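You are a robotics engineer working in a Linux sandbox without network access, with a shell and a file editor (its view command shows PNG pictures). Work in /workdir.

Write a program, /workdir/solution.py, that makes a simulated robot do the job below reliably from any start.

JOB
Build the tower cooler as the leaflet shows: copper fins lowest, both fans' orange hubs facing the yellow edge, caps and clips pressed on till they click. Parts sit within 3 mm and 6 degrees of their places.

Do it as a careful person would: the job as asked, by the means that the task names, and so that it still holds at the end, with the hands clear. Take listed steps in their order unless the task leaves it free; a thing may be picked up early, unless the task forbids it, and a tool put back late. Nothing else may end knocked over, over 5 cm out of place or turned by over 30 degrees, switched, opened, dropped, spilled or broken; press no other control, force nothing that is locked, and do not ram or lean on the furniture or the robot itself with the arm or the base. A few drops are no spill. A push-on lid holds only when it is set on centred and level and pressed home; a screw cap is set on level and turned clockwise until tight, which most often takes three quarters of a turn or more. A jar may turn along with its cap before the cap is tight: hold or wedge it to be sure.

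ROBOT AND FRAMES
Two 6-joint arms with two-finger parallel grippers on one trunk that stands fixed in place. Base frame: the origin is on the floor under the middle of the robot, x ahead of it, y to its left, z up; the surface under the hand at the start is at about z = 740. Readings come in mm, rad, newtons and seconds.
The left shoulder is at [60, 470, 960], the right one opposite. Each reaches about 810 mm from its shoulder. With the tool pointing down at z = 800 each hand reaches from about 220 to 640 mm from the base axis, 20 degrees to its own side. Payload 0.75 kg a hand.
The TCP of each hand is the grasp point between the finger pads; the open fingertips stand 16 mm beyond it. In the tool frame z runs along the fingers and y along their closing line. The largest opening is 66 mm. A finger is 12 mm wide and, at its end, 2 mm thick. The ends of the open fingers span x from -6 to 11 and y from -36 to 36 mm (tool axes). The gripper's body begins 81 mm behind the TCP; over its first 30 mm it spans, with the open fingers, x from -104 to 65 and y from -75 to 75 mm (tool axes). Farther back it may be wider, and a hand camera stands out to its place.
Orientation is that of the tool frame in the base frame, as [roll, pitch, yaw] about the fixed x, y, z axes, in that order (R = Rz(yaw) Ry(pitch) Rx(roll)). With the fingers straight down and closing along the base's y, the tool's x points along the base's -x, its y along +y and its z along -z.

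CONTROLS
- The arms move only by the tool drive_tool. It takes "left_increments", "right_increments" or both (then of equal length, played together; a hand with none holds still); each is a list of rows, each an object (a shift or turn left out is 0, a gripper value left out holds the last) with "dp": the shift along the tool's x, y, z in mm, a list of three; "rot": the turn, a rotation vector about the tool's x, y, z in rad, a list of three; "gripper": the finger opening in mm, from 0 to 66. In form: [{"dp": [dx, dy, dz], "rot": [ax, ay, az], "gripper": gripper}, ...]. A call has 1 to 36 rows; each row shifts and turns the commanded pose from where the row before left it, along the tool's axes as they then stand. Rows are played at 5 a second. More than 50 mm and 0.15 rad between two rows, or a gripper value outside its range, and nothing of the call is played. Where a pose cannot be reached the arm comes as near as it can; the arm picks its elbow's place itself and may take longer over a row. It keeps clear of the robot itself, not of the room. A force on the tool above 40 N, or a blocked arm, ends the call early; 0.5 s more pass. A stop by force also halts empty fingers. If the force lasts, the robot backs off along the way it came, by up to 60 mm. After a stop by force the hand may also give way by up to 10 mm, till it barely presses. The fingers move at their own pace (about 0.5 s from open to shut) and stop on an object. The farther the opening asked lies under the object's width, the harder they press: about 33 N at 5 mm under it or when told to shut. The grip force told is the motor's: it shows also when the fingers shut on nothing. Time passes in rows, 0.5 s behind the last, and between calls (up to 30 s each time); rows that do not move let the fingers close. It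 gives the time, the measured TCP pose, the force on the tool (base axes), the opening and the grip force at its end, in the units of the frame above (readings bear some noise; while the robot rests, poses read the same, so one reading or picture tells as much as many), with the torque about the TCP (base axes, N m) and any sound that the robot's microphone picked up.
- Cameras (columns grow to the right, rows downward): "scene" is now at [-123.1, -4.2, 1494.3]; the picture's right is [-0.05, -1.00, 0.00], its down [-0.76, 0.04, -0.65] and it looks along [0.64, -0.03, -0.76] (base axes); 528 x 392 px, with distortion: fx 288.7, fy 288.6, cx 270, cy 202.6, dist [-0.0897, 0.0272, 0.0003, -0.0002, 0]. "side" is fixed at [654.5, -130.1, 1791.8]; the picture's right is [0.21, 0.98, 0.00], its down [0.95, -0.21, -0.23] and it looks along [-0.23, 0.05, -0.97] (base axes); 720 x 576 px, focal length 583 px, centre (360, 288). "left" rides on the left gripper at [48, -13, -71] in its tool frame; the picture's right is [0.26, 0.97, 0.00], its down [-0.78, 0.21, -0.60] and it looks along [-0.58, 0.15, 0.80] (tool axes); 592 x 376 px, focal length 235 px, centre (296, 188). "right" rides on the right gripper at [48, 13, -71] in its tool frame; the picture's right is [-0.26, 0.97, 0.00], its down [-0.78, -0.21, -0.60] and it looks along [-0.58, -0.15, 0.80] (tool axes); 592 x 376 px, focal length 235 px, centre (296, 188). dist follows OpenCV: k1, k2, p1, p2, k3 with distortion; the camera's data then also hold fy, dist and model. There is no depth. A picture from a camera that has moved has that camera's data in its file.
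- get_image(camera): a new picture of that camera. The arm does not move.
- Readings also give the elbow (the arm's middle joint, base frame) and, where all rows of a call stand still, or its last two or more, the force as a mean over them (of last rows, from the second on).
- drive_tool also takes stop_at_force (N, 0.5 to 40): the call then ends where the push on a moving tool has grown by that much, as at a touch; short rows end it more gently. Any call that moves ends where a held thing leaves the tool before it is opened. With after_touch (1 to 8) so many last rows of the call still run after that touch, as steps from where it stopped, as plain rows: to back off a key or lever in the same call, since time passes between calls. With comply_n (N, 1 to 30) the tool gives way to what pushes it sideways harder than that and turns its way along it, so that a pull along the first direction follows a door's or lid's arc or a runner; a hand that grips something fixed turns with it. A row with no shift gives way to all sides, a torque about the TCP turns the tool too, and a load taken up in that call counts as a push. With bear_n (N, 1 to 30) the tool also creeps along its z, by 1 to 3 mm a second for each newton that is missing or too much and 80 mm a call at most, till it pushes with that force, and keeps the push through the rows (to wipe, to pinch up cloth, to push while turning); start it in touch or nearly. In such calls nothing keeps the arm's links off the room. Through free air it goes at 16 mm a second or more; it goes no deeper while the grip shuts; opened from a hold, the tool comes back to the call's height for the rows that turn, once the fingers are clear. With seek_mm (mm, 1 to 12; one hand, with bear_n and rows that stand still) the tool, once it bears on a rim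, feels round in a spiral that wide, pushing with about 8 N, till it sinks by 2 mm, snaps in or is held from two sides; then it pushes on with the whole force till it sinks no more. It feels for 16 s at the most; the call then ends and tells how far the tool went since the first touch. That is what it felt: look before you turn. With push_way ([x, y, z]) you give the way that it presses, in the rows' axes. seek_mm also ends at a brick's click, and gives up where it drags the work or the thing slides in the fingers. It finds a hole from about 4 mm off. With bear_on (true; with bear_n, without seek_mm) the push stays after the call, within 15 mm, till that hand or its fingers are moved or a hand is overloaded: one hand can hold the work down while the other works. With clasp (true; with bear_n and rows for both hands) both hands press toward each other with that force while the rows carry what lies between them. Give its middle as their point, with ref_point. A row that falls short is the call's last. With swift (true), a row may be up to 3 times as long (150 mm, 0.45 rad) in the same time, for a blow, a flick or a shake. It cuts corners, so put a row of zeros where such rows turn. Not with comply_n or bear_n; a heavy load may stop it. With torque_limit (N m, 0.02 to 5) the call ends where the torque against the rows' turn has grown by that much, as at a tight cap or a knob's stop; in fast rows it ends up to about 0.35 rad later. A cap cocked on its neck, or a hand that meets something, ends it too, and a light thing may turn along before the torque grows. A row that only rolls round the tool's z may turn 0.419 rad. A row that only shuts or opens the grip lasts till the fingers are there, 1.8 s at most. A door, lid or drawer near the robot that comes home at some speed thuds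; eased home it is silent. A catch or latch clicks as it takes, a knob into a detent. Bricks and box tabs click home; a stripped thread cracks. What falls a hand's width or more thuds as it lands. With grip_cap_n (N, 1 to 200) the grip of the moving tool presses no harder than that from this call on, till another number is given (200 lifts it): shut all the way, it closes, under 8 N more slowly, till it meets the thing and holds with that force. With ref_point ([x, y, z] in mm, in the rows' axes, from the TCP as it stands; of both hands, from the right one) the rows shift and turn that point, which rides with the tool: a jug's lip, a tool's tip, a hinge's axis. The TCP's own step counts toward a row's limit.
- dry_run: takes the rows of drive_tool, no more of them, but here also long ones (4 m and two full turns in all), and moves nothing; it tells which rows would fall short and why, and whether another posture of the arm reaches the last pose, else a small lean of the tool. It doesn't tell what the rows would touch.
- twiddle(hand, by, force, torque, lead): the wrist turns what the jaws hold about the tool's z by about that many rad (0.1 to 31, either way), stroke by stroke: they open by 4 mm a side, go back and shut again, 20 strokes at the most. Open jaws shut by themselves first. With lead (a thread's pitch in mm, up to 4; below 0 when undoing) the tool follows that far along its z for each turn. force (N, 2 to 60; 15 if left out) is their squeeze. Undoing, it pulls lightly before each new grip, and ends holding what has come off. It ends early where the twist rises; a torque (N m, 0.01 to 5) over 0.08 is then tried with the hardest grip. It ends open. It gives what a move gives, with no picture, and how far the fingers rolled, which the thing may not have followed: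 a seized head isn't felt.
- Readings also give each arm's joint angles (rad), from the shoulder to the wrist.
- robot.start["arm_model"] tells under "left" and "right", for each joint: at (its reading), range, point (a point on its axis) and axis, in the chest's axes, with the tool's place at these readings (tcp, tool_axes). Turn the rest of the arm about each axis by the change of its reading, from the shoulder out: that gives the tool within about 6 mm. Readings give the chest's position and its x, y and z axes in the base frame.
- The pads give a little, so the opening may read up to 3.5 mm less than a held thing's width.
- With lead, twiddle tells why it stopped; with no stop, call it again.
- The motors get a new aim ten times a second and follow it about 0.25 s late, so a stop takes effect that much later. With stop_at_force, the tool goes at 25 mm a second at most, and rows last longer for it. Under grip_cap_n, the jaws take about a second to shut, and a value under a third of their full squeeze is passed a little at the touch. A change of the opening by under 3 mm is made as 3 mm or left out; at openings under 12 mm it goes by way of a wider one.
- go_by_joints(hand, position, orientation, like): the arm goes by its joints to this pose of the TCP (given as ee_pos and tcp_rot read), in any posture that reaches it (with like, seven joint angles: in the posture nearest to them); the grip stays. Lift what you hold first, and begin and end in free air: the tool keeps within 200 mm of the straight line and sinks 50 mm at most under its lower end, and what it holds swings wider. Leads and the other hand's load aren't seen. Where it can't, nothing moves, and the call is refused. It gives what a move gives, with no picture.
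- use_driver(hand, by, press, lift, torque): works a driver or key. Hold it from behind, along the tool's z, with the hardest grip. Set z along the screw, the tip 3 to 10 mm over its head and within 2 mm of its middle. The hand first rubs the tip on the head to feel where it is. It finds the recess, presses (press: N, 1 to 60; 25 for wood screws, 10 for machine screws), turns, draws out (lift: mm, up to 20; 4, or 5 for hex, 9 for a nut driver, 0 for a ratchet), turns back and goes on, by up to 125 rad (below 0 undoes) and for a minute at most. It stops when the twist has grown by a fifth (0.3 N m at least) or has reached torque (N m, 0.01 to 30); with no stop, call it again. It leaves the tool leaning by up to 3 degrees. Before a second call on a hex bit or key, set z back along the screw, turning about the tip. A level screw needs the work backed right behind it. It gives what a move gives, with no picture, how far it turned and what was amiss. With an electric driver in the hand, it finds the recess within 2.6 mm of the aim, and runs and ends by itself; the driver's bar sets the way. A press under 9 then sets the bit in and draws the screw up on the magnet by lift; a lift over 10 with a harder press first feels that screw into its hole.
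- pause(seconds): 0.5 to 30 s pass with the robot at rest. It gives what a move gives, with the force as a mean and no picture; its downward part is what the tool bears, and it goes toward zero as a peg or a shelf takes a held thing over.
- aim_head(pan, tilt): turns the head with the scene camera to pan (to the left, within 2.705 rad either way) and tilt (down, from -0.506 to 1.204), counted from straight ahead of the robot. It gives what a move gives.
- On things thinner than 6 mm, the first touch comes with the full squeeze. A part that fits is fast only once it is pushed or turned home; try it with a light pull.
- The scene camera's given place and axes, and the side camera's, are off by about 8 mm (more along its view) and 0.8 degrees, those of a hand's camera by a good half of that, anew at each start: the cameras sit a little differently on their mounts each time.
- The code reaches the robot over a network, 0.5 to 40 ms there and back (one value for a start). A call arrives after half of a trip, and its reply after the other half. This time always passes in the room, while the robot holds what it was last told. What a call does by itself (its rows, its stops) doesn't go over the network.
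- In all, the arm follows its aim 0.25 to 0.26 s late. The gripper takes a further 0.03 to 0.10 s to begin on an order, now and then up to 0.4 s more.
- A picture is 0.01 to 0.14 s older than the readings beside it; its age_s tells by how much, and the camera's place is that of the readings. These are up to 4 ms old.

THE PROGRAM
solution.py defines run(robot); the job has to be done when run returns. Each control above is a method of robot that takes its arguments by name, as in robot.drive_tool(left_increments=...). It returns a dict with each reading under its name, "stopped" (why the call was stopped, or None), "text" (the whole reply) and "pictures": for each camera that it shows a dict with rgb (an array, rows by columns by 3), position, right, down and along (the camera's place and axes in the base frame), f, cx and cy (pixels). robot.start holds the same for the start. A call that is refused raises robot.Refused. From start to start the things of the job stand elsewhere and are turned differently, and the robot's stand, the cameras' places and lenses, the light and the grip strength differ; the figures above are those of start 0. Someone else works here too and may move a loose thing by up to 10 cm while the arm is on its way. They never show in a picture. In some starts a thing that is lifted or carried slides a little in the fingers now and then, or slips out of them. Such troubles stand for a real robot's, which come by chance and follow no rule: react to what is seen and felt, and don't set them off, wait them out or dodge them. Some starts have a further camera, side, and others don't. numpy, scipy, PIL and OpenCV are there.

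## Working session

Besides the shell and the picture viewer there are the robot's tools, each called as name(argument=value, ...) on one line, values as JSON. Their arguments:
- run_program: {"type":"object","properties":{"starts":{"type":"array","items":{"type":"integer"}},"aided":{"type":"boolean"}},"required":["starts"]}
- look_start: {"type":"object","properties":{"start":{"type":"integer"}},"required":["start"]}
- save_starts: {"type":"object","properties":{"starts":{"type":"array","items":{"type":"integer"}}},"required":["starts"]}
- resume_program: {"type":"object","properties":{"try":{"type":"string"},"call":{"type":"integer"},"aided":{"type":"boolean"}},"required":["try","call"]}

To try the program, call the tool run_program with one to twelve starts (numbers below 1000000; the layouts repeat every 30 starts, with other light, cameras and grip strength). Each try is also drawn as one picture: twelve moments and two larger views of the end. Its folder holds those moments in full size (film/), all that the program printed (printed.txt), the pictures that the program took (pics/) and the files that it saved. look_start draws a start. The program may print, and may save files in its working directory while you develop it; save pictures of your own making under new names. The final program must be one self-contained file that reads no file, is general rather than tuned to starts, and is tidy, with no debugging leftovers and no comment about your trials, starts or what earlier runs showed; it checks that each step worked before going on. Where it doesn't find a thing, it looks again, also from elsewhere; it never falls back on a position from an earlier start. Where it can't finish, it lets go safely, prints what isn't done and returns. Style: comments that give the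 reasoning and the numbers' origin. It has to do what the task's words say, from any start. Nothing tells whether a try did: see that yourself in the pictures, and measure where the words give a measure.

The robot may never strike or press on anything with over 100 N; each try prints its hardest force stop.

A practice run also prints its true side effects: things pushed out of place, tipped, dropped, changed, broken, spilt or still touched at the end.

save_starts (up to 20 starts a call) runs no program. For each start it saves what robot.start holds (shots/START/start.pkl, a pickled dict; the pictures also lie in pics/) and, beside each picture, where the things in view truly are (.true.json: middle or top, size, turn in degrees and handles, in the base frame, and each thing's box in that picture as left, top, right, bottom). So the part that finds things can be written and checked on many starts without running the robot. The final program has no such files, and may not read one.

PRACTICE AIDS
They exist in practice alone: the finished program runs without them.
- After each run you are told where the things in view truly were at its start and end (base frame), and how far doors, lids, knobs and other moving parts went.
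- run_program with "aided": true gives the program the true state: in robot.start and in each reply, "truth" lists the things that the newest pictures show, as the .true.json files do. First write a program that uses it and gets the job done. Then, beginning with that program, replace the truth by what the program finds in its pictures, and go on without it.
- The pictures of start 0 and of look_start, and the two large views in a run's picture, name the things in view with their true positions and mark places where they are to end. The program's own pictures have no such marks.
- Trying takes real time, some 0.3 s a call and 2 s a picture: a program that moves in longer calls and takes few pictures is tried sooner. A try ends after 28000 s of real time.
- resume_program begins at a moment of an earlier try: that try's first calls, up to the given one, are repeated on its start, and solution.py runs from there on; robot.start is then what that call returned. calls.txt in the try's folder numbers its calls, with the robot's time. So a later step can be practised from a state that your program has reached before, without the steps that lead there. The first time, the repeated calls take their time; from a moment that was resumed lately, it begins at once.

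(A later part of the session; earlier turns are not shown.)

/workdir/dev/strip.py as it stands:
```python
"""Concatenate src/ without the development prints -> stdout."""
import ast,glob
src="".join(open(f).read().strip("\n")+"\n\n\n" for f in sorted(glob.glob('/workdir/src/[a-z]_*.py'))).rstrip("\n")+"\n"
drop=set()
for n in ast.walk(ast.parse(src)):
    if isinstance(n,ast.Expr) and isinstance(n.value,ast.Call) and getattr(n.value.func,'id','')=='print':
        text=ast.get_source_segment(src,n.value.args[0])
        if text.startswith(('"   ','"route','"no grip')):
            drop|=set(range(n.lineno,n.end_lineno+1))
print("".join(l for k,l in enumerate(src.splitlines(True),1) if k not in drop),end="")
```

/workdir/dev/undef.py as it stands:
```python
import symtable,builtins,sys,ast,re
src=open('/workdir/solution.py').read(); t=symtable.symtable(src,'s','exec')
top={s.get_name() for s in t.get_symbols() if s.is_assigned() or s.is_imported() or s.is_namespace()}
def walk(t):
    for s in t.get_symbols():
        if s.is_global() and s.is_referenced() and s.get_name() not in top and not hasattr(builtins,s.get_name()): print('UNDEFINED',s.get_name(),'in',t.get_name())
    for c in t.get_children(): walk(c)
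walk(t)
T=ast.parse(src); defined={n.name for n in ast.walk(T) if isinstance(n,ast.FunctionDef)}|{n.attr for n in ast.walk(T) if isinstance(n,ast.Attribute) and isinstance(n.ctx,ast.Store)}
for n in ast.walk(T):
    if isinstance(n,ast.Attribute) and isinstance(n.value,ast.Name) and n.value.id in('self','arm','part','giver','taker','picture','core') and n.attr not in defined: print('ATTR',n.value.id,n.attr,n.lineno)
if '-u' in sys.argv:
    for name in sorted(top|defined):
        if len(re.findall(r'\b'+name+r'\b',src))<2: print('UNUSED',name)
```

View /workdir/v/a.png

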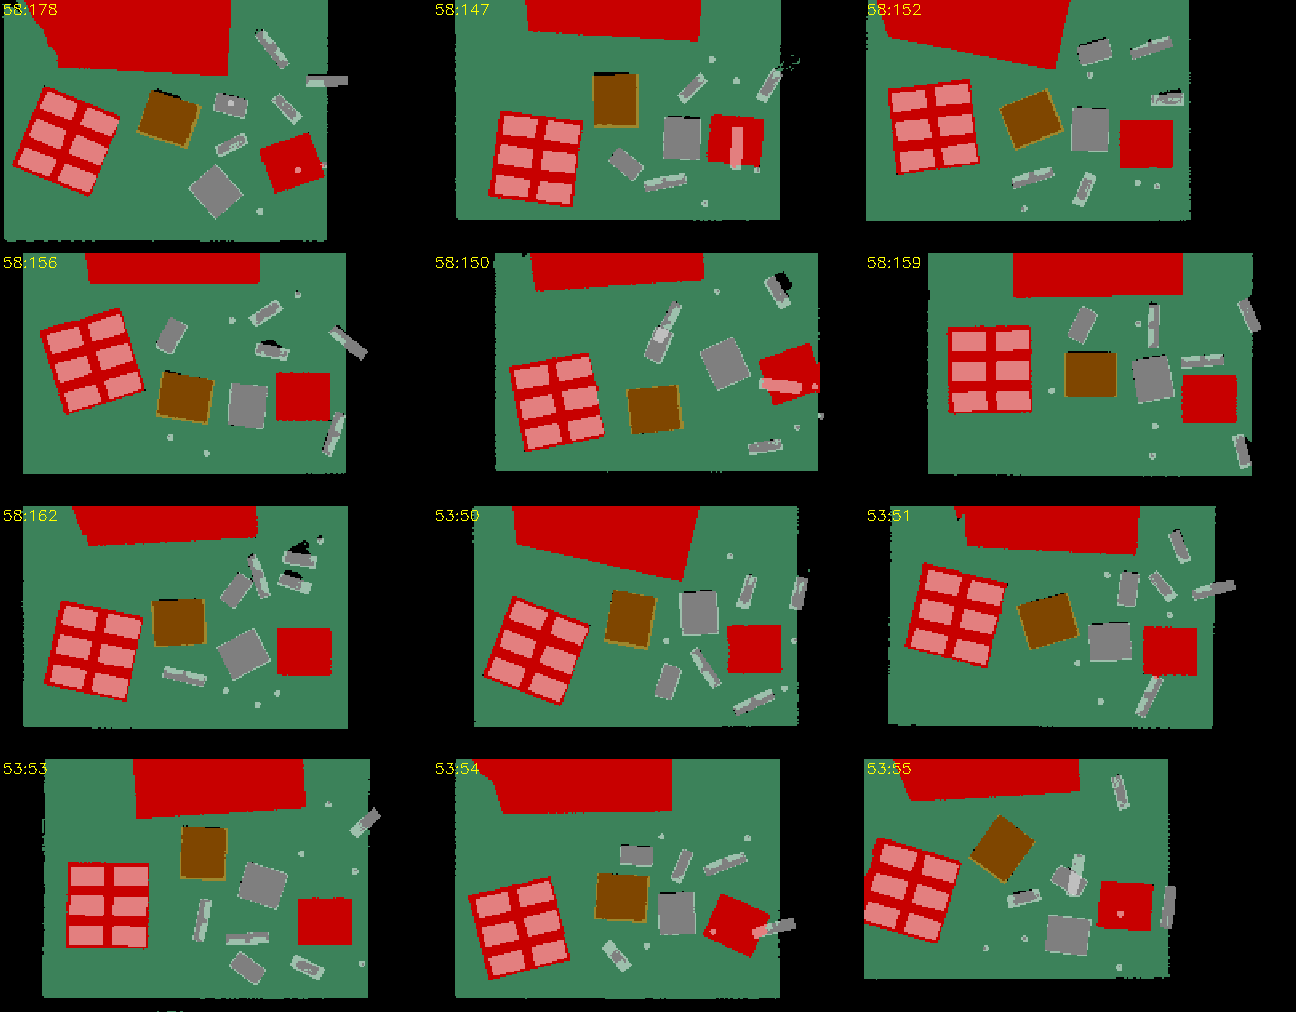

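```bash
cd /workdir && ls && cat mk.sh && wc -l src/*.py solution.py
```

```text
__pycache__
dev
exp
mk.sh
pics
prod_v1.py
runs
shots
solution.py
src
src_v1
src_v2
src_v3
src_v4
src_v5
src_v6
src_v7
src_v8
src_v9
start0
v
#!/bin/bash
# mk.sh exp/eN.py  -> experiment build ; no arg -> production build (development prints stripped)
cd /workdir; if [ -n "$1" ]; then cat src/[a-z]_*.py exp/logger.py $1 > solution.py; else python dev/strip.py > solution.py; fi; python -m py_compile solution.py
python dev/undef.py
    95 src/a_geom.py
    93 src/b_shape.py
   149 src/c_parts.py
   201 src/d_picture.py
   265 src/e_arm.py
   291 src/f_sight.py
   180 src/g_world.py
   330 src/h_bench.py
   351 src/i_plan.py
   344 src/j_skills.py
   151 src/k_site.py
   252 src/l_fitting.py
   116 src/m_job.py
    11 src/z_run.py
  2808 solution.py
  5637 total
```

```bash
cd /workdir && cat dev/off.py | head -60; cat exp/full.py; cat exp/stress.py | head -60; diff -r src_v9 src | head -300 | cut -c1-200
```

```text
"""offline helpers: from off import *"""
import sys,os,glob,time,pickle,traceback,builtins
os.chdir('/tmp')
for f in sorted(glob.glob('/workdir/src/[a-y]_*.py'))+['/workdir/exp/logger.py']: exec(compile(open(f).read(),f,'exec'))
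print=builtins.print
def states(run,st): return sorted(int(f.split('_')[-1][:-4]) for f in glob.glob('/workdir/runs/%03d_start%d/state_*.pkl'%(run,st)))
def matpic(b,name='/workdir/v/mat.png',extra=()):
    im=np.dstack([b.mat*90,b.mat*130,b.mat*60]).astype(np.uint8)
    for p in b.standing(): im[footprint(p.kind,p.pose)]=(255,255,255) if p.kind!='core' else (0,140,255)
    for pts in extra: im[cells(pts)]=(0,0,255)
    im=im.transpose(1,0,2)[::-1,::-1]
    cv2.imwrite(name,cv2.resize(im,None,fx=CELL*0.9,fy=CELL*0.9,interpolation=cv2.INTER_NEAREST))
def getpic(run,st,n,b):
    """the Picture of call n, with the arm's state set"""
    L=pickle.load(open('/workdir/runs/%03d_start%d/log.pkl'%(run,st),'rb')); e=L[n-1]; side=e['kw']['camera']; arm=b.arms[side=='right']
    d=dict(e['out']['pictures'][side]); d['rgb']=cv2.imdecode(np.frombuffer(d['rgb'],np.uint8),1)
    arm.opening=next(f['out'][side+'_gripper_width'] for f in L[n-1::-1] if side+'_gripper_width' in f['out'])
    class R:
        def get_image(s,camera): return {'pictures':{side:d}}
    arm.robot=R(); return arm,arm.look(),e['out'].get('truth')
def overlay(pic,items,k=2):
    im=cv2.resize(np.ascontiguousarray(pic.rgb[:,:,::-1]),None,fx=k,fy=k,interpolation=cv2.INTER_CUBIC)
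    for (shape,pose),col in zip(items,[(0,255,255),(0,255,0),(255,0,255),(255,255,0)]*3):
        e=pic.edges_of(shape,pose,whole=True)
        for p in (pic.project(carry(pose,e[:,:3]))+0.5)*k: cv2.circle(im,(int(p[0]),int(p[1])),1,col,-1)
    return im
def run(robot):
    r = Logged(robot); job(r, Builder(r))
def run(robot):
    r = Logged(robot); b = Builder(r)
    rng = np.random.default_rng(int(abs(robot.start['left_ee_pos'][0]) * 1000) + SEED)
    steps = {12 + int(rng.integers(2)), 14 + int(rng.integers(2)), 8 + int(rng.integers(4)), 1 + int(rng.integers(7))}
    if rng.random() < 0.6: steps.add(0)
    real = Arm.drive
    def drive(s, aims, grip=None, delay=0, **o):
        if s.load is not None and len(b.built) in steps and len(aims) > 9 and s.load.kind == STEPS[len(b.built)][0] and grip is None:
            steps.discard(len(b.built)); k = max(1, int(len(aims) * rng.uniform(0.1, 0.65)))
            real(s, aims[:k]); load = s.load; s.load = None
            print('DROP', load.kind, (s.pose @ s.grasp)[:3, 3].round())
            real(s, [s.aim] * 4, min(66, s.opening + 14)); s.load = load
            raise Trouble('the %s was let fall' % load.kind)
        return real(s, aims, grip, delay, **o)
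    Arm.drive = drive
    job(r, b)
SEED = 2
diff -r src_v9/a_geom.py src/a_geom.py
0a1,6
> """Build the tower cooler: cradle, two copper and four aluminium fin packs, cover, four caps, two fans, two clips.
> 
> The hand cameras survey the bench, and the same sightings calibrate the arms.  The core is slid to where the
> hands reach it well.  Then each part is picked up, measured in the fingers, aimed at the rods or its pocket as
> the camera sees them, lowered by feel, and checked.  After any trouble the step begins again from what can be seen.
> """
10c16
< from scipy.ndimage import gaussian_filter
---
> from scipy.ndimage import binary_fill_holes, gaussian_filter, map_coordinates
diff -r src_v9/f_sight.py src/f_sight.py
197,199c197
<     pale = colours(picture)["pale"].astype(np.uint8)
<     count, labels, stats, middles = cv2.connectedComponentsWithStats(pale)
<     thickness = cv2.distanceTransform(pale, cv2.DIST_L2, 5)
---
>     _, labels, stats, middles = cv2.connectedComponentsWithStats(colours(picture)["pale"].astype(np.uint8))
202,203c200,202
<         x, y, w, h, area = stats[i]
<         place = picture.on_plane(middles[i], TABLE + 12)
---
>         x, y, w, h, _ = stats[i]
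>         blob = binary_fill_holes(np.pad(labels[y:y + h, x:x + w] == i, 1))      # upside down, a cap shows its dark hole
>         area, place = blob.sum(), picture.on_plane(middles[i], TABLE + 12)
211c210
<         radius = thickness[y:y + h, x:x + w][labels[y:y + h, x:x + w] == i].max() * scale
---
>         radius = cv2.distanceTransform(blob.astype(np.uint8), cv2.DIST_L2, 5).max() * scale
diff -r src_v9/h_bench.py src/h_bench.py
18a19,34
> def hull(rows, columns):
>     """The grid cells between these."""
>     return cv2.fillConvexPoly(np.zeros(GRID, np.uint8), cv2.convexHull(np.c_[columns, rows].astype(np.int32)), 1) > 0
> 
> 
> def grown(mask, margin):
>     """The grid cells within this distance of these; a negative margin shrinks them."""
>     disc = cv2.getStructuringElement(cv2.MORPH_ELLIPSE, (2 * round(abs(margin) / CELL) + 1,) * 2)
>     return (cv2.dilate if margin > 0 else cv2.erode)(mask.astype(np.uint8), disc) > 0
> 
> 
> def depth_in(mask):
>     """For each grid cell, the distance to the nearest one that is not among these."""
>     return CELL * cv2.distanceTransform(mask.astype(np.uint8), cv2.DIST_L2, 5)
> 
> 
21,23c37
<     mask = np.zeros(GRID, np.uint8)
<     cv2.fillConvexPoly(mask, cv2.convexHull(np.array(cells(corners_of(kind, pose))[::-1], np.int32).T.copy()), 1)
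<     return cv2.dilate(mask, cv2.getStructuringElement(cv2.MORPH_ELLIPSE, (2 * round(margin / CELL) + 1,) * 2)) > 0
---
>     return grown(hull(*cells(corners_of(kind, pose))), margin)
55a70,71
>         self.leeway = np.ones(GRID)     # the distance to the props that stand on the mat; negative under them
>         self.dead_ends = []             # the places at which something seemed to lie that could not be taken
79c95
<             self.mat |= under
---
>             self.mat |= under & (self.leeway > 0)
92a109,122
>     def note_props(self):
>         """Whatever covers a wide patch of the mat and is no part is a prop: the packs' tray, a plate with pegs, the leaflet."""
>         covered = hull(*np.nonzero(grown(grown(self.mat, -8), 8))) & ~self.mat
>         for part in self.standing():
>             if part.kind in ("core", "cradle", "cover", "fan"):
>                 covered &= ~footprint(part.kind, part.pose, 4)
>         props = covered & grown(grown(covered, -16), 24)
>         self.leeway = gaussian_filter(np.where(props, CELL / 2 - depth_in(props), np.minimum(depth_in(~props), 99) - CELL / 2), 0.7)
> 
>     def leeway_of(self, points):
>         """How far these points keep from the props.  The flat ones are 8 mm high, and a grip may be 2 mm too high."""
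>         low = points[points[:, 2] < TABLE + 6]
>         return map_coordinates(self.leeway, (low - BENCH[0]).T[1::-1] / CELL, order=1, mode="nearest").min(initial=99)
> 
156a187
>         self.note_props()
165a197,198
>         if sum(norm(place - other) < 12 for other in self.dead_ends) > 1:
>             return False
169a203,208
>     def borne(self, stay):
>         """Whether the bench, a prop or a part is under what was seen.  If not, it may be a drawing in the leaflet."""
>         corners = corners_of(stay.kind, stay.pose)
>         return corners[:, 2].min() < TABLE + 20 or any(
>             self.shape_of(p).depth(carry(inv(p.pose), corners)).max() > -15 for p in self.standing())
> 
234c273
<         if stay.doubtful or stay.sunken or not self.unaccounted(part, stay.pose):
---
>         if stay.doubtful or stay.sunken or not self.borne(stay) or not self.unaccounted(part, stay.pose):
236a276,277
>         if part.kind == "cap" and norm(middle(stay) - middle(part)) < 12:       # these views do not tell how it lies
>             stay.pose = shift(*middle(stay) - middle(part)) @ part.pose
diff -r src_v9/i_plan.py src/i_plan.py
40,43c40,45
<     if part.kind == "cap":
<         return [{0: Hold(shift(z=4), 12, 0, range(-90, 90, 15), True, circular=True),
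<                  90: Hold(shift(4.8, 0, 6) @ lying, 12, beyond=1.5),
<                  180: Hold(shift(z=8.3) @ turn(y=np.pi), 12, 0, range(0, 360, 20), circular=True)}[tilt_of(part.pose)]]
---
>     if part.kind == "cap":      # one on its side may lie against something, so it can be taken off its middle or by its ends
>         return {0: [Hold(shift(z=4), 12, 0, range(-90, 90, 15), True, circular=True)],
>                 90: [Hold(shift(4.8, 0, 6) @ lying, 12, beyond=1.5)]
>                 + [Hold(shift(4.8, 0, z) @ lying, 12, 12, spare=8) for z in (2.5, 9.5)]
>                 + [Hold(shift(4.8, y, 6) @ lying @ turn(z=90 * DEG), 12.3, 20, spare=8) for y in (-3, 3)],
>                 180: [Hold(shift(z=8.3) @ turn(y=np.pi), 12, 0, range(0, 360, 20), circular=True)]}[tilt_of(part.pose)]
131,132c133,134
<         """The parts that the hand would touch on coming down to pose T; None if it would touch the
<         bench, or if its body would come low over things that are not known."""
---
>         """The parts that the hand would touch on coming down to pose T; None if it would touch the bench
>         or (beyond doubt, on a grid this coarse) a prop, or if its body would come low over things that are not known."""
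135c137,138
<         if points[:, 2].min() < TABLE - 1.5 or body[:, 2].min() < TABLE + 9 or unknown.sum() > 0.1 * len(unknown):
---
>         if (points[:, 2].min() < TABLE - 1.5 or self.leeway_of(points) < margin - 5
>                 or body[:, 2].min() < TABLE + 9 or unknown.sum() > 0.1 * len(unknown)):
162,163c165,168
<                 found.append((cost + posture_cost(arm, T) + 80 * len(blockers) + 25 * failures, grip, blockers))
<                 if sum(not blockers for _, _, blockers in found) >= limit:
---
>                 crowding = max(6 - self.leeway_of(carry(T, finger_points(grip.opening))), 0)
>                 found.append((cost + posture_cost(arm, T) + 80 * len(blockers) + 25 * failures + 8 * crowding, grip, blockers))
>                 limit -= not (blockers or crowding)
>                 if not limit:
309c314
<             bare |= footprint(part.kind, part.pose, 12 if part.kind in ("fan", "core") else 8)
---
>             bare |= footprint(part.kind, part.pose, 12 if part.kind in ("fan", "core") else 8) & (self.leeway > 0)
313c318
<         return CELL * cv2.distanceTransform((bare & ~reserved).astype(np.uint8), cv2.DIST_L2, 5)
---
>         return depth_in(bare & ~reserved)
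diff -r src_v9/j_skills.py src/j_skills.py
154,156c154,158
<             if not self.set_right(part):
<                 raise Failure("the %s lies where it cannot be taken" % part.kind)
<             raise Trouble("the %s had to be pushed free" % part.kind)
---
>             if self.set_right(part):
>                 raise Trouble("the %s had to be pushed free" % part.kind)
>             self.dead_ends.append(middle(part))
>             self.lose(part)
>             raise Trouble("the %s seems to lie where it cannot be taken" % part.kind)
237,238c239,241
<         if not self.move_part(cap, lambda: self.handy_spots(cap, rest), STEEP):
<             self.relay(cap, [(cost, self.arms[1], grip) for cost, grip in grips(cap, STEEP[:1], False)])
---
>         hemmed_in = -4 < self.leeway[cells(middle(cap))] < 16       # too near a prop for leaning fingers
>         if hemmed_in or not self.move_part(cap, lambda: self.handy_spots(cap, rest), STEEP):
>             self.relay(cap, [(cost, self.arms[1], grip) for cost, grip in grips(cap, STEEP[:1], False) if not grip.hold.cost])
diff -r src_v9/k_site.py src/k_site.py
93c93
<         self.mat |= footprint("core", core.pose, 12)
---
>         self.mat |= footprint("core", core.pose, 12) & (self.leeway > 0)
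diff -r src_v9/l_fitting.py src/l_fitting.py
29c29
<         for doubt, pose in sorted(options, key=lambda option: option[0]):
---
>         for _, pose in sorted(options, key=lambda option: option[0]):
32d31
<                 print("   vantage %.2f" % np.sqrt(doubt), offset(T, pose)[:3])
diff -r src_v9/m_job.py src/m_job.py
93c93
<         for attempt in range(20):
---
>         for attempt in range(30):
108,111c108,116
<         self.withdraw()
<         self.unload()
<         for arm in self.arms:
<             arm.park()
---
>         """Set down whatever is in hand, and fold the arms clear of the work."""
>         for _ in range(4):
>             with contextlib.suppress(Trouble):
>                 self.withdraw()
>                 self.unload()
>                 for arm in self.arms:
>                     arm.park()
>                 return
>         raise Failure("the hands cannot be drawn clear")
```

```bash
cd /workdir && ./mk.sh exp/full.py
```

```text
(no output)
```

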